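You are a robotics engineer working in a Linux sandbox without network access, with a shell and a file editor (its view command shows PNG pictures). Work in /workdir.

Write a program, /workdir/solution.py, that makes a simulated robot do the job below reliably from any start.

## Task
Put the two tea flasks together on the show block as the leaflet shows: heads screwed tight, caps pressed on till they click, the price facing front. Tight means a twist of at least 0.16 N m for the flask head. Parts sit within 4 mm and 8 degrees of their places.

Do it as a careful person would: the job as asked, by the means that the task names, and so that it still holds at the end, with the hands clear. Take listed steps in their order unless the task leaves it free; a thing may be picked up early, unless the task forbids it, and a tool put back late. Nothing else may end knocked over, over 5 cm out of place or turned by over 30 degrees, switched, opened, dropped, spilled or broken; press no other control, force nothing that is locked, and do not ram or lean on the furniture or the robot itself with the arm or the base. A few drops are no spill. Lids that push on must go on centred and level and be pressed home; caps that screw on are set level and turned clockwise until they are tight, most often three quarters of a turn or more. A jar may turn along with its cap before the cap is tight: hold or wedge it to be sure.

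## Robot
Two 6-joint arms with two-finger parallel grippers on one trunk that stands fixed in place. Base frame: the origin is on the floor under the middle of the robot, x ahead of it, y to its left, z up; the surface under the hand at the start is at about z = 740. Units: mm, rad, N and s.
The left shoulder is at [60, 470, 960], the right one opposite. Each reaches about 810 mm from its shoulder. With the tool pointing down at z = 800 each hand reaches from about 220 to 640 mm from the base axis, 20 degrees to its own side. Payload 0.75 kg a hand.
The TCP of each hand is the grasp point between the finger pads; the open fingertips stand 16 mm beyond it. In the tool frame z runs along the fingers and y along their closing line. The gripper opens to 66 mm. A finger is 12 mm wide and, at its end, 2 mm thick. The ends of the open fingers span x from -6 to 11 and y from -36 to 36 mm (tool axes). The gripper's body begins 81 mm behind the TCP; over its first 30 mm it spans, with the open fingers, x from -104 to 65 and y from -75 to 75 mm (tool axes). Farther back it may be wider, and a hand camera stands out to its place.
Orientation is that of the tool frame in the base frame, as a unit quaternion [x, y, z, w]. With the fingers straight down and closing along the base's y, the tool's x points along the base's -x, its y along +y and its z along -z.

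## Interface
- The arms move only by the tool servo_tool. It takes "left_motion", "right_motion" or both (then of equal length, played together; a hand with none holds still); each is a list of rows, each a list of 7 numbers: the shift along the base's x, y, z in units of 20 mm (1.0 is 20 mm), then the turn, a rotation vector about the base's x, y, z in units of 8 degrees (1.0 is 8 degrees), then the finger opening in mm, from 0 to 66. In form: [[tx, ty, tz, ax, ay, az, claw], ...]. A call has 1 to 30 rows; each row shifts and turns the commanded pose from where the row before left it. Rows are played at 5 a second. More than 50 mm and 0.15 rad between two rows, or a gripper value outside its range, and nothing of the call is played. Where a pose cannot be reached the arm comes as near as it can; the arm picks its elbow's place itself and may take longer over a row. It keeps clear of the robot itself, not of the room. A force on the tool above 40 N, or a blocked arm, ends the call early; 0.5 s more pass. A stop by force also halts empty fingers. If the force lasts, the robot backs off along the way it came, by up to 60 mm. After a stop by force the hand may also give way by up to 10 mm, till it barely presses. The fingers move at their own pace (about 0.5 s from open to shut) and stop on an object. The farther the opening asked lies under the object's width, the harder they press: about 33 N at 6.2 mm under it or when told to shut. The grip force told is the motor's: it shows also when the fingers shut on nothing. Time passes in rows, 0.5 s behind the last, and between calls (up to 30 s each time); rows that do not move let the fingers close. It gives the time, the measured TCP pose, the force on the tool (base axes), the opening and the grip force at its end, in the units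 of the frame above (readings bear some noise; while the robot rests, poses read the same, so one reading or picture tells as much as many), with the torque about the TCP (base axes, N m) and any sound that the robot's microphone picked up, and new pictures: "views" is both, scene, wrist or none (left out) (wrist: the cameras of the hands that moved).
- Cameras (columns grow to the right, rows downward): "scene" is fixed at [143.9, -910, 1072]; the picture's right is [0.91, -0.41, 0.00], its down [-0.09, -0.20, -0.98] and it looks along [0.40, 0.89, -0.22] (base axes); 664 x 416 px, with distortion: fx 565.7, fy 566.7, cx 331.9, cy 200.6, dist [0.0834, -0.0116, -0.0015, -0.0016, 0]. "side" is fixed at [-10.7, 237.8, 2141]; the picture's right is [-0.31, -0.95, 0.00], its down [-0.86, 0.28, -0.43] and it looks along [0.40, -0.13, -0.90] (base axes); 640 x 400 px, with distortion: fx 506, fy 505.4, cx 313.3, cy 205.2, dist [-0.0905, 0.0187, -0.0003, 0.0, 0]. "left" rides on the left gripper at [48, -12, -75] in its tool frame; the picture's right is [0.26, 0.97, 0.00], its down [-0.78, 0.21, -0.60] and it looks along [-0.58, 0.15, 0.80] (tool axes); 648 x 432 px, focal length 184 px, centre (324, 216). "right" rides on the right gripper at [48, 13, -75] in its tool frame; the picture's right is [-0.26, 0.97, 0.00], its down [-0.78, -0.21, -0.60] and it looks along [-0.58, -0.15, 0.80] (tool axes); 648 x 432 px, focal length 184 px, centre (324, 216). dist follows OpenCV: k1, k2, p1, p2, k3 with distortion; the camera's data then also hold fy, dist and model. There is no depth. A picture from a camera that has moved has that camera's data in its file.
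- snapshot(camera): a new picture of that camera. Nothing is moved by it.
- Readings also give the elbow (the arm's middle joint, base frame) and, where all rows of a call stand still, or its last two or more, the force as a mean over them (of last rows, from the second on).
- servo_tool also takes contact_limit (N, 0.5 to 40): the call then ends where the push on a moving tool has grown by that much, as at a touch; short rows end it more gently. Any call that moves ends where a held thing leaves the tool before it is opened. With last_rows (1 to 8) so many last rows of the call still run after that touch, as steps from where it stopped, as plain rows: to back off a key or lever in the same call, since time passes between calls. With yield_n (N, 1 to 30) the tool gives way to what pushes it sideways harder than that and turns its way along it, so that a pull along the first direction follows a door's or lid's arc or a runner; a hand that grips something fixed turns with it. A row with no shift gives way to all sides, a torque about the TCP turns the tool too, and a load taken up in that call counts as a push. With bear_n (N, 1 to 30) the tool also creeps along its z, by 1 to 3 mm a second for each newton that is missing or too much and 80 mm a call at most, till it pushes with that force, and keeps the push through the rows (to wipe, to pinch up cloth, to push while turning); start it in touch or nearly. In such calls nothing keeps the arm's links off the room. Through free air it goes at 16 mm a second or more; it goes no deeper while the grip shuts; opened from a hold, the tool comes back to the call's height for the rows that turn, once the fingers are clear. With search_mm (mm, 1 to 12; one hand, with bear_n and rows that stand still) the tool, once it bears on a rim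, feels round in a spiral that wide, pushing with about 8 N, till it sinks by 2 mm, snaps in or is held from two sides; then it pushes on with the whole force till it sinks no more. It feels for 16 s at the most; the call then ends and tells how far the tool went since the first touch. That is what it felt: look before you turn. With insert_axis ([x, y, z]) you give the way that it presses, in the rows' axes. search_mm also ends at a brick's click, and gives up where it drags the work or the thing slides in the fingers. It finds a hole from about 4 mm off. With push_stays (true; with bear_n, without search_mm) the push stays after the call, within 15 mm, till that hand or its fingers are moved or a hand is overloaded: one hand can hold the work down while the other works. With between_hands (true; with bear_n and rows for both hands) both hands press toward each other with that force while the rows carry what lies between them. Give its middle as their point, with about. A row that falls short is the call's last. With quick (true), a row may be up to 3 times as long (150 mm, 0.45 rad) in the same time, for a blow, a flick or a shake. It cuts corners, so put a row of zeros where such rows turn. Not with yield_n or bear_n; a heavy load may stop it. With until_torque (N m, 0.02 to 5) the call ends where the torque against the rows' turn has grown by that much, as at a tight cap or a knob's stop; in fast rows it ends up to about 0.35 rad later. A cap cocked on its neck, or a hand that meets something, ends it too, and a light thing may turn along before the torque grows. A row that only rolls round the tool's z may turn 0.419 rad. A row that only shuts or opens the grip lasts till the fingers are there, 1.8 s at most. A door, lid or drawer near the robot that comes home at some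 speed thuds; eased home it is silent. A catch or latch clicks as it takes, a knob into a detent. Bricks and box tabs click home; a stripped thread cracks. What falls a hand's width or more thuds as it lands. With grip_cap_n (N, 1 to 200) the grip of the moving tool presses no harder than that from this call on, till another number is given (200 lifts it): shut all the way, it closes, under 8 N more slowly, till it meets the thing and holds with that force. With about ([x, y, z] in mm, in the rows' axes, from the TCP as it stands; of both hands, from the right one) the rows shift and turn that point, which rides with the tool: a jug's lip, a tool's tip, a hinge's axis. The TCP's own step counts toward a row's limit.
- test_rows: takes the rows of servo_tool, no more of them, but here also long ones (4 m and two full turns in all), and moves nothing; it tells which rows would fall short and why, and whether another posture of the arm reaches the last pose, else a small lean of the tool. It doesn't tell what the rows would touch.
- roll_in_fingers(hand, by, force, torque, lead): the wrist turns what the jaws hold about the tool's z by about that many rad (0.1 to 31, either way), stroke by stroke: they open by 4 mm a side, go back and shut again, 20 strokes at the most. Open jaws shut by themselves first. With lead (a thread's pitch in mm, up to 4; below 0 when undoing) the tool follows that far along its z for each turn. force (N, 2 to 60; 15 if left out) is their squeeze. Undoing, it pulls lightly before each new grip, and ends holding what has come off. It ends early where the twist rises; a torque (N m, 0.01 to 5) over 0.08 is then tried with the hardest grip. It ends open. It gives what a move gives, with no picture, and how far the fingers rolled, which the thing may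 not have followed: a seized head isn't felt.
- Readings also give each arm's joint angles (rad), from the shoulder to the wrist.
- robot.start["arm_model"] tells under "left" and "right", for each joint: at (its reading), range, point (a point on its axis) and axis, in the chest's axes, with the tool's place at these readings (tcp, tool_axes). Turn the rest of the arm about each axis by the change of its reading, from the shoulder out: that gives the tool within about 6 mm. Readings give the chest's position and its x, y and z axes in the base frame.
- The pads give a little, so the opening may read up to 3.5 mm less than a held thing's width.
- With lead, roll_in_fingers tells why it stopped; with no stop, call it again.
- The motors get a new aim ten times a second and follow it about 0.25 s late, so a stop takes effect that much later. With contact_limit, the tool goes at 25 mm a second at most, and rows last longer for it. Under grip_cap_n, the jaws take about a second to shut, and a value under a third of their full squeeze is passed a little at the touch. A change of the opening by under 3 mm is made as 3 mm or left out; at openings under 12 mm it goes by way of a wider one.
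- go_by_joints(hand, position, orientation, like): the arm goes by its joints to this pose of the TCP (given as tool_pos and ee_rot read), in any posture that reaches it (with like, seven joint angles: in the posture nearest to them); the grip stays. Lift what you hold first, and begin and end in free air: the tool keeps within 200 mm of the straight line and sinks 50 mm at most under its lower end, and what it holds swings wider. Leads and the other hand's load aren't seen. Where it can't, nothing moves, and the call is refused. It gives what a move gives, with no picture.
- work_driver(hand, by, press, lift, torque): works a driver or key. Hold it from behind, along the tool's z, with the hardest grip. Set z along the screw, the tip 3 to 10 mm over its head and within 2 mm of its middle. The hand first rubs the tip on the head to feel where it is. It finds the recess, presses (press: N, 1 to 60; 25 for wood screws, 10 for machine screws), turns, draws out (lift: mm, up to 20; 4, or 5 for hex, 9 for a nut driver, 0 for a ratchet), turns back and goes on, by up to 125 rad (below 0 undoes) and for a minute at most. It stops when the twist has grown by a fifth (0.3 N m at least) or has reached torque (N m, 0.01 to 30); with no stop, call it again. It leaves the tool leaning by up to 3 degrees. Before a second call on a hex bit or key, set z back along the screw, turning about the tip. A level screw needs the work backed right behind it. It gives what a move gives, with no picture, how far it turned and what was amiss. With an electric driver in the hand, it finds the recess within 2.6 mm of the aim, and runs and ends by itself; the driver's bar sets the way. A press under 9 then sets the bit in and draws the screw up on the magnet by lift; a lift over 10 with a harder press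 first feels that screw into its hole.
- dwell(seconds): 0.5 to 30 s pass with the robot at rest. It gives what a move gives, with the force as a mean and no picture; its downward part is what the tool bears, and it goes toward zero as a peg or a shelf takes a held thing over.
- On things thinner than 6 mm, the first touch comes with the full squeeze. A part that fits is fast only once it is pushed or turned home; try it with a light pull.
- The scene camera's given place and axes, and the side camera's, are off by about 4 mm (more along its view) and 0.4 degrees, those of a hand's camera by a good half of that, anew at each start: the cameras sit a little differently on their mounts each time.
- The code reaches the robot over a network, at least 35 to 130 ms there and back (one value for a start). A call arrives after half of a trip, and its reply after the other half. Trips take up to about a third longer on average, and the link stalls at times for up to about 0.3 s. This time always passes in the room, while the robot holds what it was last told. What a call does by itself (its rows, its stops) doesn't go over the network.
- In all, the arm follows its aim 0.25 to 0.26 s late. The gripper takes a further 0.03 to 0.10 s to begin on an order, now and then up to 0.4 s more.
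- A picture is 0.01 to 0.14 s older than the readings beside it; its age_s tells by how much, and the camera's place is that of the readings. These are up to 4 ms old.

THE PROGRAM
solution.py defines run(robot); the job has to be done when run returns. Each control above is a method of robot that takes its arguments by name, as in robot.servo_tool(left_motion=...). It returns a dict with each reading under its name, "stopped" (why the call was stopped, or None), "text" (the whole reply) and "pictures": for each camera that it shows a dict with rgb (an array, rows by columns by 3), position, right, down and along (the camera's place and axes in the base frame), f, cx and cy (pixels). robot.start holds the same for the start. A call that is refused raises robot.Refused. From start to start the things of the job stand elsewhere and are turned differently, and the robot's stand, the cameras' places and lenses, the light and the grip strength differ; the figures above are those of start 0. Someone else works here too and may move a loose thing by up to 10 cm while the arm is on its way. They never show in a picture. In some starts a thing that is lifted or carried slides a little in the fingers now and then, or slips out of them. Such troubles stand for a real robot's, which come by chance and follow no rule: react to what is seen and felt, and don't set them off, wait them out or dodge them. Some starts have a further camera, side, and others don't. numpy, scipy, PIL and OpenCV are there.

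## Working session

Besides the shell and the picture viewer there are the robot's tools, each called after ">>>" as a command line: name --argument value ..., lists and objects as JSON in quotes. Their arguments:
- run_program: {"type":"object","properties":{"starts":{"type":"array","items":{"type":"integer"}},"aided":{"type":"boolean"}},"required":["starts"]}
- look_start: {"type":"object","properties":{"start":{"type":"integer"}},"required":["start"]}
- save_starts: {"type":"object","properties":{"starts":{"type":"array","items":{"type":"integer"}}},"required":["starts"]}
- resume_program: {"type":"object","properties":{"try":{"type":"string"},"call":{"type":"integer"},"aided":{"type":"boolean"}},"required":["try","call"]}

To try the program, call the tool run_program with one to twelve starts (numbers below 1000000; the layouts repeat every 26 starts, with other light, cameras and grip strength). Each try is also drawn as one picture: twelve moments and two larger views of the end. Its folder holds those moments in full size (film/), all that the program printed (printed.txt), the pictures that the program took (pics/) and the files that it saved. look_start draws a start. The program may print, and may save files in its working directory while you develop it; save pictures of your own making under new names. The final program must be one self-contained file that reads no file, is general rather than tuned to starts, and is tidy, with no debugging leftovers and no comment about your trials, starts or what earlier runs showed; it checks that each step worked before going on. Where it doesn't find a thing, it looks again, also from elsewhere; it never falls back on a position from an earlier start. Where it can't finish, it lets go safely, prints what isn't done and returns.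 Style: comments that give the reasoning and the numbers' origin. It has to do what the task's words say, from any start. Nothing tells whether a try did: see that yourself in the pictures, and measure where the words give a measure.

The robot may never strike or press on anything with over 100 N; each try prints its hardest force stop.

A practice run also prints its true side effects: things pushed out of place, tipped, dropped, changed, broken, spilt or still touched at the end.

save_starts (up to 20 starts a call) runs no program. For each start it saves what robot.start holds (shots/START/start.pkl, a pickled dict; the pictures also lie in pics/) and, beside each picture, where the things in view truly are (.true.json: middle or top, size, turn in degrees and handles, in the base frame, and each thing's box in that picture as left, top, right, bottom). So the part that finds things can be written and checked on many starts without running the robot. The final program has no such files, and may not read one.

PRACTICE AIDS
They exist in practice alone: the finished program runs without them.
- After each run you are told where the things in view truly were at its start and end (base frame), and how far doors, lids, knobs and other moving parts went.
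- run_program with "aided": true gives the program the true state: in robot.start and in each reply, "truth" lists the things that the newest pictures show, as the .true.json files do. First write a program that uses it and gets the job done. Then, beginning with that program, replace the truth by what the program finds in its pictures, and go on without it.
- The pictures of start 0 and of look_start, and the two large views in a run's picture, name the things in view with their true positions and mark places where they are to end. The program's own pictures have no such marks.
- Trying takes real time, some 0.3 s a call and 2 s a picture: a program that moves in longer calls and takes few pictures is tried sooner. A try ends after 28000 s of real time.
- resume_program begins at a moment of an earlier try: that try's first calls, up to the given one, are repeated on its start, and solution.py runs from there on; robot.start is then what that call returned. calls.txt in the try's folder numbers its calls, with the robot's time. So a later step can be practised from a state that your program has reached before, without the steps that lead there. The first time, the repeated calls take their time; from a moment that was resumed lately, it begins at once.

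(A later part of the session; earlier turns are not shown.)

```bash
cd /workdir && cat src/e_find.py src/f_room.py
```

```text
# ----------------------------------------------------------------------------
# Finding a part: its colour votes for places, and its edges decide.
# ----------------------------------------------------------------------------
CELL = 4.0
GRID = np.stack(np.meshgrid(np.arange(-380, 290, CELL), np.arange(-580, 581, CELL), indexing='ij'), -1)


def beyond(xy, x_range, y_range):
    """How far places lie outside a rectangle along x and along y; negative inside."""
    return np.abs(xy - [np.mean(x_range), np.mean(y_range)]) - [np.ptp(x_range) / 2, np.ptp(y_range) / 2]


def floor_under(xy):
    z = np.where(beyond(xy, BOARD_X, BOARD_Y).max(-1) < 0, BOARD_TOP, TABLE_TOP)
    for stand in STANDS.values():
        z = np.where(np.linalg.norm(xy - stand[:2], axis=-1) < 25, BOARD_TOP + 8, z)
    return np.where(beyond(xy, BLOCK_X, BLOCK_Y).max(-1) < 0, BLOCK_TOP, z)


def board_colour(picture, things):
    """The board's log-colour in this picture, which stands for light and camera; None if too little is seen."""
    points = np.array(list(itertools.product(np.linspace(*BOARD_X, 20)[1:-1], np.linspace(*BOARD_Y, 44)[1:-1],
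                                             [BOARD_TOP + 0.1])))
    seen = points[picture.sees(points, things, -3)]
    return np.median(picture.at(picture.log, picture.project(seen)), 0) if len(seen) > 40 else None


@functools.lru_cache(24)
def colour_votes(picture, colour):
    """A map of the picture: 1 on this colour, -1 on bare board or wood, 0 elsewhere."""
    r, g, b = np.moveaxis(picture.log - picture.board, 2, 0)
    light, warm, green = (r + g + b) / 3, r - b, g - (r + b) / 2
    # The limits lie midway between the colours' clusters, measured against the board under many lights.
    bare = ((light > -0.35) & (np.abs(warm) < 0.06) & (np.abs(green) < 0.04)
            | (light > -0.2) & (warm > 0.47) & (np.abs(green - 0.05) < 0.07))
    own = {'black': light < -0.65, 'green': (green > 0.15) & (warm < 0.52), 'yellow': (green > 0.16) & (warm > 0.6),
           'steel': (np.abs(green - 0.02) < 0.08) & (warm < 0.62),
           'red': (green < -0.08) | (light > -0.2) & (green < 0.02)}[colour]
    return np.where(bare, -1, own).astype(np.float32)


def covered(picture, things):
    """A map of the picture: where it shows the robot or one of these things."""
    pixels = np.stack(np.meshgrid(*(np.arange(1, n, 3) for n in picture.size)), -1)
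    rays = np.c_[(pixels.reshape(-1, 2) - picture.centre) / picture.f, np.ones(pixels.size // 2)] @ picture.T[:3, :3].T
    ends = picture.eye + rays * ((picture.eye[2] - TABLE_TOP) / np.maximum(-rays[:, 2:], 0.1))
    known = ~picture.sees(ends, things, -2.5)
    return cv2.resize(known.reshape(pixels.shape[:2]).astype(np.uint8), tuple(picture.size),
                      interpolation=cv2.INTER_NEAREST) > 0


def attitudes(kind):
    """The ways that a part can rest, as lists of poses over the point under its middle."""
    headings = [rot(a * DEG * EZ) for a in range(0, 360, 15)]
    if kind is SIGN:
        return [[pose(R=R) for R in headings if R[0, 0] > 0]]
    if kind is RING:
        return [[pose(R=R) for R in headings]]
    # On its side a part leans from its widest rim down to its foot.
    foot = kind.shape.tubes[0][1]
    over = rot((np.pi / 2 - np.arcsin((kind.width / 2 - foot) / kind.height)) * EY)
    return [[pose()], [pose(R=R) @ pose((-kind.height / 2, 0, foot), over) for R in headings]]


def restings(kind, xy, attitude):
    """The poses that the part may have at this place: near the board's edge it may lean over it."""
    outside = beyond(xy, BOARD_X, BOARD_Y)
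    out, radius = outside.max(), kind.shape.tubes[0][1] if kind.round else 0
    if not -6 < out < radius + 6 or attitude[2, 2] < 0.9:
        return [pose(np.r_[xy, floor_under(xy)]) @ attitude]
    outward = np.eye(3)[outside.argmax()] * np.sign(xy[outside.argmax()])
    tilt = np.arcsin(min((BOARD_TOP - TABLE_TOP) / (radius + max(out, 0) + 1e-6), 1))
    leaning = pose(np.r_[xy, TABLE_TOP + radius * np.sin(tilt)] - outward * np.sin(tilt) * kind.height / 2,
                   rot(tilt * np.cross(EZ, outward)))
    return [T @ attitude for T, possible in ((pose(np.r_[xy, BOARD_TOP]), out < 8), (leaning, kind.round),
                                             (pose(np.r_[xy, TABLE_TOP]), out > radius - 6)) if possible]


def rest_freedom(part, shift, turn):
    """How a part at rest may be off: one that stands on a level face can only slide and spin."""
    level = part.T[2, 2] > 0.999
    return freedom((shift, shift, 0.7 if level else 2),
                   (0.3 if level else 3,) * 2 + (0 if part.kind.round and level else turn,))


def judge(part, pictures, things, free, about=None, outlines_first=True):
    """Lay the part on the edges near its pose: (score, pose). The score is the share of its edges
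    that are found, less where its colour is missing; true poses get about 0.7, others under 0.45."""
    fit = Fit(pictures, [part], things, part.middle if about is None else about, free, ((8, outlines_first), (3, False)))
    points = apply(fit.move @ part.T, part.kind.inside)
    votes = np.concatenate([p.at(colour_votes(p, part.colour), p.project(points[p.sees(points, things)]))
                            for p in pictures])
    colour = votes.sum() / (np.abs(votes).sum() + 0.1 * len(votes) + 1)
    return fit.total / (fit.count + 10) * min(colour + 0.3, 1), fit.move @ part.T


def best_of(sightings, enough=0.62):
    """The best of some (score, pose), which are worked out only until one is good enough."""
    best = 0, None
    for sighting in sightings:
        best = max(best, sighting, key=lambda s: s[0])
        if best[0] > enough:
            break
    return best


def sightings_near(part, pictures, things, free, spread=6):
    """Fits from the part's pose and, as one may catch on a shadow, from some places round it."""
    for by in np.vstack([np.zeros(3), circle(spread, 0, 5)]):
        for outlines_first in (True, False):
            yield judge(part.at(shifted(part.T, by)), pictures, things, free, outlines_first=outlines_first)


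def search(part, pictures, coloured, wooden, allowed):
    """The best (score, pose) for the part on the allowed cells; other coloured things get no votes."""
    kind, floor, things = part.kind, floor_under(GRID), coloured + wooden
    maps = [np.minimum(colour_votes(picture, part.colour), ~covered(picture, coloured)) for picture in pictures]

    @functools.lru_cache(None)
    def layer(level):
        points = np.dstack([GRID, floor + level * 2 * CELL + 3])
        uvs = [picture.project(points) for picture in pictures]
        votes = sum(p.at(m, uv) * p.shows(uv) for p, m, uv in zip(pictures, maps, uvs))
        return np.pad(votes, 25)

    def rough_sightings(poses):
        scores = np.zeros((len(poses), *floor.shape), np.float32)
        for score, attitude in zip(scores, poses):
            for i, j, level in np.round((apply(attitude, kind.inside) - 3 * EZ) / [CELL, CELL, 2 * CELL]).astype(int):
                score += layer(max(level, 0))[25 + i:, 25 + j:][:floor.shape[0], :floor.shape[1]] / len(kind.inside)
        best = scores.max(0) * allowed
        for _ in range(4):
            i, j = np.unravel_index(best.argmax(), best.shape)
            if best[i, j] < 0.3:
                return
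            best[np.linalg.norm(GRID - GRID[i, j], axis=2) < 45] = 0
            k = scores[:, i, j].argmax()
            # A colour blob hardly tells how a lying part is turned, nor its two ends apart.
            tries = poses[k % 2::2] if abs(poses[k][2, 2]) < 0.9 else [poses[k]]
            guesses = [part.at(T) for attitude in tries for T in restings(kind, GRID[i, j], attitude)]
            yield best_of((judge(guess, pictures, things, rest_freedom(guess, 5, 12)) for guess in guesses), 1)

    def sightings():
        for poses in attitudes(kind):
            for score, T in rough_sightings(poses):
                yield score, T
                if score > 0.15:
                    yield from sightings_near(part.at(T), pictures, things, rest_freedom(part.at(T), 5, 12), 8)

    return best_of(sightings())


# ----------------------------------------------------------------------------
# What stands where, and how a hand gets past it.
# ----------------------------------------------------------------------------
# Viewpoints (place, azimuth, tilt) with y counted toward the arm's own side. The first is where a hand
# waits; the first four show that half of the table between them, the rest see behind the taller things.
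VIEWS = [((-200, 340, 950), -15, 5), ((-40, 330, 960), 20, 20), ((-120, 150, 960), -60, 15), ((-230, 150, 930), 25, -5),
         ((0, 210, 950), -50, 35), ((-120, 430, 930), 50, 10), ((-240, 250, 900), -70, 0)]
FOUND, LIKELY = 0.5, 0.3            # scores at which a part is taken as found, and as worth a closer look


def locate_kit(picture):
    """The kit's frame in the base frame, to a centimetre, from a fixed camera; None if it is not seen."""
    fits = []
    for x, y in itertools.product(range(425, 726, 75), range(-240, 241, 60)):
        guess = pose((x, y, 0))
        fit = Fit([picture], [Body(b.shape, guess @ b.T) for b in (BOARD, BLOCK)], [], np.array([x, y, BLOCK_TOP]),
                  freedom((60, 60, 8), (0.5, 0.5, 6)), ((40, True), (15, True), (5, True)))
        fits.append((fit.total, fit.support, fit.move @ guess))
    _, support, T = max(fits, key=lambda f: f[0])
    if support < 0.45:
        return None
    return pose(np.r_[apply(T, (0, 0, BLOCK_TOP))[:2], 0], rot(heading(T[:3, 0]) * EZ))


def tool_axes(azimuth, tilt):
    """Fingers down, then leaning by tilt toward the azimuth; they close across that direction."""
    return rot(azimuth * EZ) @ rot(-tilt * EY) @ DOWN


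def strain(q, easy_reach=570):
    """How awkward a posture is for fine work: near full stretch, the wrist straight or wound up."""
    reach = np.linalg.norm(chain(q)[2][3])
    return ((max(reach - easy_reach, 0) / 8) ** 2 + (max(0.35 - abs(q[4]), 0) / 0.12) ** 2
            + 0.3 * q[3] ** 2 + 0.1 * q[5] ** 2)


@functools.lru_cache(None)
def finger_skin(gap):
    return gripper(gap).skin(7)


class Room:
    def __init__(self, robot, kit):
        self.arms = {side: Arm(robot, side, kit) for side in (1, -1)}
        colours = {RING: 'yellow', STRAINER: 'steel', CAP: 'yellow', SIGN: 'red'}
        self.parts = {(kind, side): Part(kind, side, colours.get(kind, 'black' if side > 0 else 'green'))
                      for kind in STACK for side in ((0,) if kind is SIGN else (1, -1))}
        self.block = pose()                     # how far the show block, which lies loose, has moved
        # The robot's own platform reaches to x = 170 in the base frame.
        self.platform = Body(Shape(solids=[box((-200, 175), (-700, 700), (0, 880))]), inv(kit))

    # -- seeing ----------------------------------------------------------------

    def show_block(self):
        return [Body(body.shape, self.block @ body.T) for body in SHOW_BLOCK]

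    def coloured(self, *but):
        for arm in self.arms.values():
            if arm.held:
                arm.held.T = arm.tool() @ arm.in_hand
        return [LEAFLET, self.platform] + [p for p in self.parts.values() if p.T is not None and p not in but]

    def things(self, *but):
        return self.coloured(*but) + FITTINGS + self.show_block()

    def look(self, arm, rough=False):
        picture = arm.snapshot(rough)
        picture.other_arm = self.arms[-arm.side].bodies()
        arm.locate(picture, [BOARD] + self.show_block(), self.coloured() + FITTINGS, rough)
        colour = board_colour(picture, self.things())
        picture.board = arm.board = arm.board if colour is None else colour
        return picture

    def survey(self):
        """Calibrate both arms on the board, and find the parts in the same pictures."""
        for arm in self.arms.values():
            arm.jump(self.viewpoint(arm, (-200, 340, 980), 0, 0))
        pictures = {}
        for side, arm in self.arms.items():
            pictures[side] = []
            for k, view in enumerate(VIEWS[:4]):
                self.travel(arm, self.viewpoint(arm, *view))
                pictures[side].append(self.look(arm, rough=k < 2))
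            for picture in pictures[side]:      # the first ones were placed by an arm that knew less
                arm.locate(picture, [BOARD] + self.show_block(), self.coloured() + FITTINGS)
            if np.median([picture.fit.support for picture in pictures[side]]) < 0.45:
                raise Trouble(f'the {arm.name} camera does not make out the board')
            self.park(arm)
        pictures[0] = pictures[1] + pictures[-1]
        # Tall and plainly coloured parts first, so that they are not taken for the others.
        for kind in (FLASK, HEAD, BOOT, RING, CAP, SIGN, STRAINER):
            for part in (p for p in self.parts.values() if p.kind is kind):
                self.spot(part, pictures[part.side], FOUND, GRID[..., 1] * part.side > -30)

    def spot(self, part, pictures, needed, allowed=True):
        """Search the pictures for a part whose place is not known; True if it is found."""
        for place in part.not_at:
            allowed = allowed & (np.linalg.norm(GRID - place, axis=2) > 30)
        score, T = search(part, pictures, self.coloured(part), FITTINGS + self.show_block(), allowed)
        part.T = T if score > needed else None
        return part.T is not None

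    def find(self, part):
        """Look for a lost part from one viewpoint after another."""
        pictures = []
        for side in (part.side or 1, -part.side or -1):
            arm = self.use(side)
            for view in VIEWS:
                self.travel(arm, self.viewpoint(arm, *view))
                pictures.append(self.look(arm))
                if self.spot(part, pictures[-4:], FOUND):
                    return
        if not self.spot(part, pictures, LIKELY):
            part.not_at = []
            raise Trouble(f'the {part.name} is nowhere to be seen')

    def confirm(self, part, picture):
        """Sharpen the pose of a part at rest; False if it is not where it was."""
        others = self.things(part)
        guesses = [part]
        if not part.placed and part.kind.round and lean(part.T) < 25 * DEG:
            guesses += [part.at(T) for T in restings(part.kind, part.middle[:2], pose()) if lean(T) + lean(part.T) > 0.1]
        score, T = best_of(best_of(sightings_near(g, [picture], others, rest_freedom(g, 3, 4))) for g in guesses)
        if score > 0.4:
            part.T = spun_like(T, part.T) if part.kind.round else T
        return score > 0.4

    def watch_block(self, arm):
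        """Measure the show block against the board, since work on it can shift it."""
        picture = arm.snapshot()
        picture.other_arm = self.arms[-arm.side].bodies()
        arm.locate(picture, [BOARD], self.things())
        fit = Fit([picture], self.show_block(), self.coloured() + FITTINGS, apply(self.block, BLOCK_TOP * EZ),
                  freedom((4, 4, 0), (0, 0, 2)), ((16, True), (6, True), (3, False)))
        if fit.support > 0.45:
            self.block = fit.move @ self.block

    # -- getting about ---------------------------------------------------------

    def clearance(self, arm, path, gap, load=None, but=(), cap=20):
        """The least room (mm) that the hand, the forearm and a load (its points in the tool frame) keep."""
        fine = finger_skin(round(gap)) if load is None else np.vstack([finger_skin(round(gap)), load])
        points, spare = [], np.r_[np.zeros(len(fine)), np.full(len(PALM_SKIN), 4), np.full(6, 45)]
        for q in path:
            elbow, wrist = apply(arm.base(), chain(q + arm.x[:6])[2][2:4])
            points += [apply(arm.tool(q), np.vstack([fine, PALM_SKIN])), np.linspace(elbow, wrist, 6)]
        points, spare = np.vstack(points), np.tile(spare, len(path))
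        obstacles = [TABLE, BOARD] + self.things(arm.held, *but) + self.arms[-arm.side].bodies()
        return min((body.distance(points, cap + 45) - spare).min() for body in obstacles).clip(None, cap)

    @staticmethod
    def raised(arm, q, z):
        """A posture with the tool at the height z, drawn toward the shoulder if the reach asks for it."""
        T = arm.tool(q)
        back = unit((arm.base()[:3, 3] - T[:3, 3]) * [1, 1, 0])
        options = (arm.solve(shifted(T, (z - T[2, 3]) * EZ + pull * back), q) for pull in range(0, 160, 15))
        return q if z <= T[2, 3] else next((option for option in options if option is not None), None)

    def travel(self, arm, goal):
        """Take the hand to a posture: empty over the height of a flask, loaded no higher than needed."""
        load = apply(arm.in_hand, arm.held.kind.skin) if arm.held else None
        gap = arm.gap if arm.held else arm.opening
        # The hand trails its command by some millimetres; at either end it may be nearer than that to things.
        needed = min(14, self.clearance(arm, [arm.q, goal], gap, load) - 1.5)
        start, end = arm.tool()[:3, 3], arm.tool(goal)[:3, 3]
        lowest = 925 if not arm.held and np.linalg.norm(end - start) > 60 else min(start[2], end[2])
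        for z in [lowest] + list(np.arange(max(start[2], end[2], lowest), 1130, 25)):
            stops = [arm.q, self.raised(arm, arm.q, z), self.raised(arm, goal, z), goal]
            if any(stop is None for stop in stops):
                continue
            legs = [(a, b) for a, b in zip(stops, stops[1:]) if a is not b]
            if all(self.clearance(arm, swing(a, b, 18), gap, load) >= needed for a, b in legs):
                return arm.play([q for a, b in legs for q in swing(a, b, 30 if arm.held else 40)])
        raise Trouble(f'no free way for the {arm.name} hand')

    @staticmethod
    def viewpoint(arm, place, azimuth, tilt):
        T = pose(np.multiply(place, [1, arm.side, 1]), tool_axes(azimuth * arm.side * DEG, tilt * DEG))
        return arm.sure(min(arm.solve(T), key=strain, default=None))

    def park(self, arm):
        goal = self.viewpoint(arm, *VIEWS[0])
        if np.abs(goal - arm.q).max() > 0.1:
            self.travel(arm, goal)

    def use(self, side):
        """The arm of that side, once the other is out of its way."""
        self.park(self.arms[-side])
        return self.arms[side]
```

```bash
cd /workdir && cat src/g_hands.py src/h_job.py
```

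```text
# ----------------------------------------------------------------------------
# Taking a part and setting it down.
# ----------------------------------------------------------------------------
ALL_ROUND = np.arange(-180, 180, 10) * DEG


def grasp(height, azimuth, tilt, point=PAD):
    """The tool's pose in a part's frame, with the pads on either side of its axis."""
    R = tool_axes(azimuth, tilt)
    return pose(height * EZ - R @ point, R)


def grasps(part):
    """The ways to hold a part. A round one is spun to suit instead; the fingers must miss a ring's loop."""
    azimuths = {RING: [a for a in ALL_ROUND if abs(np.sin(a)) < 0.8], SIGN: [0, np.pi]}.get(part.kind, [0])
    tilts = np.arange(0, 76 if lean(part.T) < 45 * DEG else 176, 5) * DEG
    return [grasp(part.kind.grip_height, azimuth, tilt) for azimuth in azimuths for tilt in tilts]


def opening_for(part):
    return min(OPEN, part.kind.width + 18)


def backed(part, tool, by=None):
    """The tool drawn up and back, which spares reach; by default till the fingertips are well over the part."""
    way = unit(EZ - tool[:3, 2])
    if by is None:
        by = max(apply(part.T, part.kind.skin)[:, 2].max() + 24 - apply(tool, PAD)[2], 30) / way[2]
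    return shifted(tool, by * way)


class Hands(Room):
    # -- planning --------------------------------------------------------------

    @staticmethod
    def stances(arm, part, T, G, setting):
        """(cost, the part's pose, posture) for the grasp G on the part at T, cheapest first."""
        found = []
        for angle in ALL_ROUND if part.kind.round or setting and part.kind is RING else [0]:
            spun = T @ spin(angle)
            _, slope, upward = (spun @ G)[2, :3]
            if abs(slope) < 0.3 and upward < -0.2:              # the fingers close level, and come from above
                # A ring that arrives turned wrongly can be put right, but that takes more work.
                cost = 30 * slope ** 2 + (3 + abs(angle) if part.kind is RING and abs(angle) > DEG else 0)
                found += [(cost + strain(q), spun, q) for q in arm.solve(spun @ G)]
        return sorted(found, key=lambda stance: stance[0])

    def crowding(self, arm, part, T, q):
        """The cost of what stands round the open hand at this posture and on its ways in; None if it hits."""
        there, tool, opening = part.at(T), arm.tool(q), opening_for(part)
        ways = [arm.line(end, 25, q) for end in (backed(there, tool), shifted(tool, (STACK[part.kind][2] + 25) * EZ))]
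        if any(way is None for way in ways):
            return None
        room = self.clearance(arm, [q] + ways[0] + ways[1], opening, but=[part], cap=10)
        hand = apply(tool, np.vstack([finger_skin(round(opening)), PALM_SKIN]))
        return (1 - room / 10) ** 2 * 3 if room > 1 and there.distance(hand, 5).min() > 1 else None

    def best_stance(self, arm, part, stances):
        best = None
        for cost, T, q in stances:
            if best and cost >= best[0] or cost > 14:
                break
            crowding = self.crowding(arm, part, T, q)
            if crowding is not None and (best is None or cost + crowding < best[0]):
                best = cost + crowding, T, q
        return best

    def plan(self, arm, part, goal):
        """(grasp, the part's pose, posture) to take the part so that it can be set at goal; None if none does."""
        options = []
        for G in grasps(part):
            taking = self.stances(arm, part, part.T, G, False)
            setting = taking and self.stances(arm, part, goal, G, True)
            if setting:
                options.append((taking[0][0] + setting[0][0], G, taking, setting))
        best, lowest = None, np.inf
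        for least, G, taking, setting in sorted(options, key=lambda option: option[0]):
            if least >= lowest:
                break
            taking = self.best_stance(arm, part, taking)
            setting = taking and self.best_stance(arm, part, setting)
            if setting and taking[0] + setting[0] < lowest:
                best, lowest = (G, *taking[1:]), taking[0] + setting[0]
        return best

    def free_places(self, part, arms):
        """A few roomy, level places within easy reach of these arms."""
        xy = GRID[::5, ::5].reshape(-1, 2)
        xy = xy[(np.abs(beyond(xy, BOARD_X, BOARD_Y).max(1)) > 40) & (beyond(xy, BLOCK_X, BLOCK_Y).max(1) > 45)]
        points = np.c_[xy, floor_under(xy) + 5]
        room = np.min([body.distance(points, 100) for body in self.things(part)], 0)
        cost = (100 - room) / 15 + np.max([np.abs(np.linalg.norm(xy - a.base()[:2, 3], axis=1) - 460) for a in arms], 0) / 30
        cost += np.maximum(beyond(xy, BOARD_X, BOARD_Y).max(1), 0) / 50
        for _ in range(3):
            place = xy[cost.argmin()]
            cost[np.linalg.norm(xy - place, axis=1) < 70] = np.inf
            yield place

    def rests(self, part, arms):
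        """Poses in which a part can be put aside: standing if that can be done, else lying."""
        places = list(self.free_places(part, arms))
        for poses, xy in itertools.product(attitudes(part.kind), places):
            for attitude in poses[::2]:
                yield pose(np.r_[xy, floor_under(xy)]) @ attitude

    # -- the part in the fingers -----------------------------------------------

    def check_held(self, arm, picture):
        """Measure how the part sits in the fingers: it can slide and swivel between the pads."""
        part, tool = arm.held, arm.tool()
        if not self.holds(arm):
            raise Trouble(f'the {part.name} is not in the fingers')
        others, pad = self.things(part), apply(tool, PAD)
        free = freedom((2, 0.6, 2), (1, 3, 1), tool[:3, :3])
        forward = np.cross(tool[:3, 1], EZ)
        slides = [(0, 0, 0)] + sorted(itertools.product((0, -5, 5, -10, -16), (0, -5, 5), (0, -12, 12)),
                                      key=lambda s: np.linalg.norm(np.multiply(s, (1, 1.2, 0.6))))
        guesses = (shifted(turned(part.T, swivel * DEG * tool[:3, 1], pad), down * EZ + ahead * forward)
                   for down, ahead, swivel in slides)
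        score, T = best_of((judge(part.at(T), [picture], others, free, pad, k > 0) for k, T in enumerate(guesses)), 0.55)
        if score < 0.35:
            raise Trouble(f'the {part.name} sits oddly in the fingers')
        arm.in_hand = inv(tool) @ (spun_like(T, part.T) if part.kind.round else T)

    @staticmethod
    def holds(arm):
        """Fingers that are told to shut stay apart only on a thing."""
        return arm.opening == 0 and arm.gap > 0.6 * arm.held.kind.width

    # -- taking and setting ----------------------------------------------------

    def pick(self, arm, part, G, q):
        """Take the part; False if it has moved meanwhile, and must be planned for anew."""
        arm.opening = opening_for(part)
        self.travel(arm, arm.sure(arm.solve(backed(part, part.T @ G), q)))
        for by in (None, 4):
            planned, picture = part.T, self.look(arm)
            if not self.confirm(part, picture):
                self.lose(part, picture)
            if part.T is None or np.linalg.norm(twist(part.T, planned) * np.repeat([1, 80], 3)) > 12:
                if by:
                    arm.glide(backed(part.at(planned), planned @ G))
                return False
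            if by is None:
                arm.settle(backed(part, part.T @ G), within=1.2)
                arm.glide(backed(part, part.T @ G, 4))
        arm.glide(part.T @ G, step=3)
        arm.settle(part.T @ G, within=0.7)
        arm.grip(0, part.kind.grip_force)
        arm.held, arm.in_hand, part.not_at = part, inv(arm.tool()) @ part.T, []
        if not self.holds(arm):
            raise Trouble(f'the fingers shut without the {part.name}')
        arm.glide(shifted(arm.tool(), max(25, STACK[part.kind][2] + 12) * EZ))
        self.check_held(arm, self.look(arm))
        return True

    def lose(self, part, picture):
        """The part is not where it was. It may have been moved a little way, so search this picture first."""
        place = part.middle[:2]
        part.placed = part.finished = False
        if not self.spot(part, [picture], FOUND, np.linalg.norm(GRID - place, axis=2) < 130):
            part.not_at.append(place)

    def release(self, arm):
        part, arm.held = arm.held, None
        part.T = arm.tool() @ arm.in_hand
        arm.grip(opening_for(part))
        arm.glide(backed(part, arm.tool()))

    def hover(self, arm, goal, height):
        """Bring the held part to that height over goal; gives how it is to be spun there, None if it cannot be."""
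        stance = self.best_stance(arm, arm.held, self.stances(arm, arm.held, goal, inv(arm.in_hand), True))
        if stance is None:
            return None
        _, T, q = stance
        self.travel(arm, arm.sure(arm.solve(shifted(T, height * EZ) @ inv(arm.in_hand), q)))
        return inv(goal) @ T

    def set_down(self, arm, rest):
        """Put the held part on a free place; False if the way it is held does not allow that pose."""
        spun = self.hover(arm, rest, 25)
        if spun is None:
            return False
        try:
            self.check_held(arm, self.look(arm))
        except Trouble:
            if not self.holds(arm):
                raise
        arm.glide(shifted(rest @ spun, -1.5 * EZ) @ inv(arm.in_hand), step=4, free=False)
        part = arm.held
        self.release(arm)
        part.T = rest @ spun
        return True

    def put_aside(self, arm):
        if not any(self.set_down(arm, rest) for rest in self.rests(arm.held, [arm])):
            raise Trouble(f'there is no place for the {arm.held.name}')


# ----------------------------------------------------------------------------
# The job.
# ----------------------------------------------------------------------------
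FINGERTIPS = np.array([9.0, 0.0, 16.0])     # the corner of the shut fingers that touches first when they lean


class Job(Hands):
    def mate(self, part):
        return self.parts.get((STACK[part.kind][0], part.side))

    def goal(self, part):
        """Where the part belongs, by where its mate stands now. Loops point straight outward."""
        mate, height = self.mate(part), STACK[part.kind][1]
        foot = mate.T[:3, 3] if mate else apply(self.block, SEATS.get(part.side, SLOT))
        return pose(foot + height * EZ, self.block[:3, :3]) @ spin(part.side * np.pi / 2)

    # -- putting a part in its place -------------------------------------------

    def fetch(self, part):
        """Take the part so that it can go to its place, or else move it to where it can be taken so."""
        if part.T is None:
            self.find(part)
        goal = self.goal(part)
        own = min(self.arms.values(), key=lambda arm: np.linalg.norm(arm.base()[:3, 3] - goal[:3, 3]))
        arms = [own, self.arms[-own.side]]
        for arm in arms:
            plan = self.plan(self.use(arm.side), part, goal) if arm is own or not part.side else None
            if plan:
                part.T = plan[1]
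                self.pick(arm, part, plan[0], plan[2])
                return
        start = part.T
        for arm in arms:
            for rest in self.rests(part, [own, arm]):
                plan = self.plan(arm, part, rest)
                part.T = rest
                onward = plan and self.plan(own, part, goal)
                part.T = plan[1] if onward else start
                if onward:
                    if self.pick(self.use(arm.side), part, plan[0], plan[2]) and not self.set_down(arm, rest):
                        self.put_aside(arm)
                    return
        raise Trouble(f'the {part.name} cannot be taken where it lies')

    def insert(self, arm):
        """Lower the held part into or onto its mate, by sight of both, and see that it sits."""
        part = arm.held
        mate, depth = self.mate(part), STACK[part.kind][2]
        spun = self.hover(arm, self.goal(part), depth + 25)
        if spun is None:
            return self.put_aside(arm)

        def aim(height):
            return shifted(self.goal(part) @ spun, height * EZ) @ inv(arm.in_hand)

        def measure():
            picture = self.look(arm)
            self.check_held(arm, picture)
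            if mate and not self.confirm(mate, picture):
                raise Trouble(f'the {mate.name} is not in its place')

        measure()
        arm.glide(aim(depth + 5), step=5)
        for _ in range(4):
            measure()
            if arm.near(aim(depth + 5), arm.in_hand[:3, 3], 0.6):
                break
            arm.settle(aim(depth + 5), arm.in_hand[:3, 3], 0.4)
        # The joints are so soft that a part which lands on the rim presses with a few newtons only.
        arm.heard = ''
        for height in sorted({max(depth - 8, -1.5), -1.5}, reverse=True):
            sink = apply(arm.tool(), arm.in_hand[:3, 3])[2] - self.goal(part)[2, 3] - height
            arm.glide(shifted(arm.tool(), -sink * EZ), step=3, free=False)
            self.check_held(arm, self.look(arm))
            if apply(arm.tool(), arm.in_hand[:3, 3])[2] - self.goal(part)[2, 3] > max(height, 0) + 3.5:
                raise Trouble(f'the {part.name} does not go in')
        self.release(arm)
        part.T = self.goal(part) @ spun
        if not self.seated(part, self.look(arm)):
            raise Trouble(f'the {part.name} does not sit right')
        part.placed, part.finished = True, part.kind not in (RING, HEAD, CAP)

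    def seated(self, part, picture):
        """Whether the part is level, centred and down on its mate; if not, it is to be taken up again."""
        goal = self.goal(part)
        free = freedom((1.5, 1.5, 1.5), (2, 2, 0 if part.kind.round else 4))
        score, T = best_of(sightings_near(part, [picture], self.things(part), free, 4))
        off = T[:3, 3] - goal[:3, 3] if score > 0.35 else None
        sits = off is not None and np.hypot(*off[:2]) < 3.7 and abs(off[2]) < 3 and lean(T) < 5 * DEG
        part.T = levelled(T, goal[2, 3]) if sits else None if off is None else T
        return sits

    # -- turning ---------------------------------------------------------------

    def turning_stance(self, arm, part, height, span):
        """(tilt, middle azimuth, span) for strokes about the part's axis. Friction in a stretched arm
        reads as force and would trip the 40 N stop, so the wrist keeps nearer than for other work."""
        foot, best, lowest = pose(part.T[:3, 3]), None, np.inf
        ahead = heading(foot[:3, 3] - arm.base()[:3, 3])
        options = []
        for tilt, aside, share in itertools.product(range(35, 81, 5), (0, -12, 12, -24, 24), (1, 0.7, 0.45)):
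            poses = [foot @ grasp(height, ahead + aside * DEG + a * share * span, tilt * DEG)
                     for a in np.linspace(0.5, -0.5, 9)]
            for path in filter(None, (arm.follow(poses, q) for q in arm.solve(poses[0]))):
                cost = max(strain(q, 548) for q in path) + 6 * (1 - share) + abs(aside) / 24
                options.append((cost, path, (tilt * DEG, ahead + aside * DEG, share * span, path[0])))
        for cost, path, stance in sorted(options, key=lambda option: option[0]):
            if self.clearance(arm, path[::2], OPEN, cap=5) > 1.5:
                return stance
        raise Trouble(f'the {arm.name} hand cannot turn the {part.name}')

    def reach_round(self, arm, part, T, q):
        """Bring the open hand to the pose T at the part: round its axis if it is there already."""
        near = np.linalg.norm(apply(arm.tool(), PAD) - apply(T, PAD)) < 15
        path = arm.line(T, 20) if near else None
        if path and np.abs(path[-1] - arm.solve(T, q)).max() < 0.01:
            arm.play(path)
        else:
            if near:
                arm.glide(backed(part, arm.tool()))
            self.travel(arm, arm.sure(arm.solve(backed(part, T), q)))
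            before = part.T
            if not self.confirm(part, self.look(arm)):
                raise Trouble(f'the {part.name} is not in its place')
            T = shifted(T, part.T[:3, 3] - before[:3, 3])
            arm.settle(backed(part, T), within=1.5)
            arm.glide(T)
        arm.settle(T, within=0.8)

    def stroke(self, arm, part, height, stance, angle, press):
        """Grip, turn clockwise by up to that angle while pressing down, and let go; gives the turn made."""
        tilt, middle, span, q = stance
        angle = np.clip(angle, -span, span)
        arm.opening = OPEN
        self.reach_round(arm, part, pose(part.T[:3, 3]) @ grasp(height, middle + angle / 2, tilt), q)
        arm.grip(0, 30)
        if arm.gap < 30:
            raise Trouble(f'the fingers shut without the {part.name}')
        start = arm.tool()
        try:
            if press:
                arm.play([arm.q] * (2 + press // 5), -press * EZ, free=False)
            # Turning about the seat's own axis lets the flask work its way to the middle.
            axis = part.T[:3, 3] + (apply(self.block, SEATS[part.side]) - part.T[:3, 3]).clip(-0.7, 0.7)
            end = shifted(turned(start, -angle * EZ, part.T[:3, 3]), (axis - part.T[:3, 3]) * [1, 1, 0])
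            arm.glide(end, step=16, push=-press * EZ, free=False)
            if press:
                arm.play([arm.sure(arm.solve(end, arm.q))] * 3, free=False)
        finally:
            arm.grip(OPEN)
        return -twist(arm.tool(), start)[5]

    def see_loop(self, ring, picture):
        """Measure where the ring's loop points; False if it is not seen, as behind the flask."""
        loop, others = Part(LOOP, 0, 'yellow'), self.things(ring)
        foot = self.goal(ring)[:3, 3]
        poses = [pose(foot) @ spin(a * DEG) for a in range(0, 360, 4)]
        points = np.vstack([apply(T, LOOP.inside[:40]) for T in poses])
        yellow = picture.at(colour_votes(picture, 'yellow'), picture.project(points)) > 0.3
        votes = (np.where(yellow, 1, -0.5) * picture.sees(points, others)).reshape(len(poses), -1).sum(1)
        others.append(Body(Shape(tubes=RING.shape.tubes), poses[0]))
        score, T = best_of(judge(loop.at(poses[k]), [picture], others, freedom((0.7, 0.7, 0.7), (0, 0, 4)), foot)
                           for k in np.argsort(-votes)[:4] if votes[k] > 8)
        if score > 0.35:
            ring.T = spun_like(pose(foot), T)
        return score > 0.35

    def loop_error(self, ring):
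        """How far the loop has to turn clockwise to point outward."""
        return wrap(heading(ring.T[:3, 0]) - heading(self.goal(ring)[:3, 0]))

    def point_loop(self, arm, ring):
        """Turn the flask by its neck, and the ring with it, till the loop points outward."""
        flask, stance = self.mate(ring), None
        for _ in range(8):
            if abs(self.loop_error(ring)) < 4 * DEG:
                if stance:
                    arm.glide(backed(flask, arm.tool()))
                return
            stance = stance or self.turning_stance(arm, flask, 130.5, 60 * DEG)
            ring.T = ring.T @ spin(-self.stroke(arm, flask, 130.5, stance, self.loop_error(ring), 0))
            picture = self.look(arm)
            self.confirm(flask, picture)
            self.see_loop(ring, picture)
        raise Trouble(f'the {ring.name} does not follow its flask')

    def screw(self, arm, head):
        """Screw the head tight, then go on turning, flask and all, till the loop points outward again.

        The other hand cannot reach this seat to hold the flask, so the turning hand wedges it down.
        The flask then slips on its boot at about 0.055 N m + 8.8 mm times the press: at 22 N and
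        over, a loop that follows the hand shows that the head has borne well over 0.16 N m.
        """
        flask, ring = self.mate(head), self.parts[RING, head.side]
        light, hard = (self.turning_stance(arm, head, HEAD.grip_height, span * DEG) for span in (60, 26))
        seen, follows, press = True, False, 24
        mark, since = heading(ring.T[:3, 0]), 0
        for _ in range(50):
            error = self.loop_error(ring)
            if head.proofs >= 2 and seen and abs(error) < 3.5 * DEG:
                arm.glide(backed(head, arm.tool()))
                return
            proving = follows and seen and head.proofs < 2
            # Only ever clockwise, so as not to undo it; the last stroke aims a little short.
            angle = error % (2 * np.pi) - DEG if head.proofs >= 2 and seen else np.pi
            try:
                turn = self.stroke(arm, head, HEAD.grip_height, hard if proving else light, angle,
                                   press if proving else 2 if head.proofs >= 2 else 8)
            except Stopped:
                turn, press = 0, max(press - 1, 20)
            since += turn
            picture = self.look(arm)
            self.confirm(flask, picture)
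            head.T = pose(flask.T[:3, 3] + max(head.T[2, 3] - flask.T[2, 3] - turn / 2, HEAD_DOWN) * EZ)
            if not self.confirm(head, picture):
                raise Trouble(f'the {head.name} is not on its flask')
            seen = self.see_loop(ring, picture)
            if seen:
                followed = (mark - heading(ring.T[:3, 0]) + 0.3) % (2 * np.pi) - 0.3
                follows = follows or followed > 0.5 * since > 0.1
                head.proofs += proving and followed > 0.7 * turn > 0.1
                mark, since = heading(ring.T[:3, 0]), 0
        raise Trouble(f'the {head.name} does not get tight')

    # -- pressing --------------------------------------------------------------

    def click(self, arm, cap):
        """Press the cap's middle with the shut fingertips, harder and harder, till it is heard to click."""
        ahead = heading(cap.T[:3, 3] - arm.base()[:3, 3])

        def touch(azimuth, tilt, over):
            return pose(cap.T[:3, 3]) @ grasp(CAP.height + over, azimuth, tilt, FINGERTIPS)

        stances = [(strain(q, 548) + tilt / 20, ahead + aside * DEG, tilt * DEG, q)
                   for tilt in range(30, 71, 5) for aside in (0, -15, 15, -30, 30)
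                   for q in arm.solve(touch(ahead + aside * DEG, tilt * DEG, 0))]
        _, azimuth, tilt, q = arm.sure(min(stances, key=lambda stance: stance[0], default=None))
        arm.opening = OPEN
        self.travel(arm, arm.sure(arm.solve(touch(azimuth, tilt, 22), q)))
        if not self.confirm(cap, self.look(arm)):
            cap.placed, cap.T = False, None
            raise Trouble(f'the {cap.name} is not on its head')
        arm.grip(0, 30)
        # The 40 N stop acts a quarter of a second late, so a brisk push gets some 20 N further.
        for forces, rows in ((range(12, 41, 4), 2), ([48], 5), ([62], 5)):
            arm.glide(touch(azimuth, tilt, 4))
            arm.settle(touch(azimuth, tilt, 4), FINGERTIPS, 0.8)
            arm.glide(touch(azimuth, tilt, -1), step=3, free=False)
            arm.heard, q = '', arm.q
            try:
                for force in forces:
                    if not clicked(arm):
                        arm.play([q] * rows, -force * EZ, free=False)
                arm.play([q] * 4, free=False)
            except Stopped:
                pass
            arm.glide(touch(azimuth, tilt, 22))
            if clicked(arm):
                cap.T = shifted(cap.T, (CAP_DOWN - STACK[CAP][1]) * EZ)
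                return
        raise Trouble(f'the {cap.name} does not click')

    # -- the whole of it -------------------------------------------------------

    def advance(self, part):
        holder = next((arm for arm in self.arms.values() if arm.held), None)
        if holder and holder.held is not part:
            self.put_aside(holder)
        elif holder:
            self.insert(holder)
        elif not part.placed:
            if part.kind is SIGN:
                self.travel(self.use(1), self.viewpoint(self.arms[1], *VIEWS[2]))
                self.watch_block(self.arms[1])
            self.fetch(part)
        else:
            {RING: self.point_loop, HEAD: self.screw, CAP: self.click}[part.kind](self.use(part.side), part)
            part.finished = True

    def recover(self):
        """Get the hands into free air after a setback, and forget the place of what has left the fingers."""
        for arm in self.arms.values():
            if arm.held and not self.holds(arm):
                arm.held.T, arm.held = None, None
            if arm.held:
                if self.clearance(arm, [arm.q], arm.gap, apply(arm.in_hand, arm.held.kind.skin)) < 10:
                    arm.glide(shifted(arm.tool(), (STACK[arm.held.kind][2] + 12) * EZ))
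            elif np.abs(arm.q - self.viewpoint(arm, *VIEWS[0])).max() > 0.1:
                if arm.gap > 5:
                    arm.grip(OPEN)
                arm.glide(backed(None, arm.tool(), 45))
                arm.opening = OPEN
                self.park(arm)
                arm.jump(self.viewpoint(arm, *VIEWS[0]))

    def work(self):
        self.survey()
        upset = False
        while part := next((p for p in self.parts.values() if not p.finished), None):
            if part.steps > 25:
                raise Trouble(f'the {part.name} failed again and again')
            part.steps += 1
            try:
                if upset:
                    upset = False
                    self.recover()
                self.advance(part)
            except Trouble as trouble:
                print(f'Trying again: {trouble}.')
                upset = True
        for arm in self.arms.values():
            arm.opening = OPEN
            self.park(arm)


def clicked(arm):
    return 'snap' in arm.heard or 'click' in arm.heard
```

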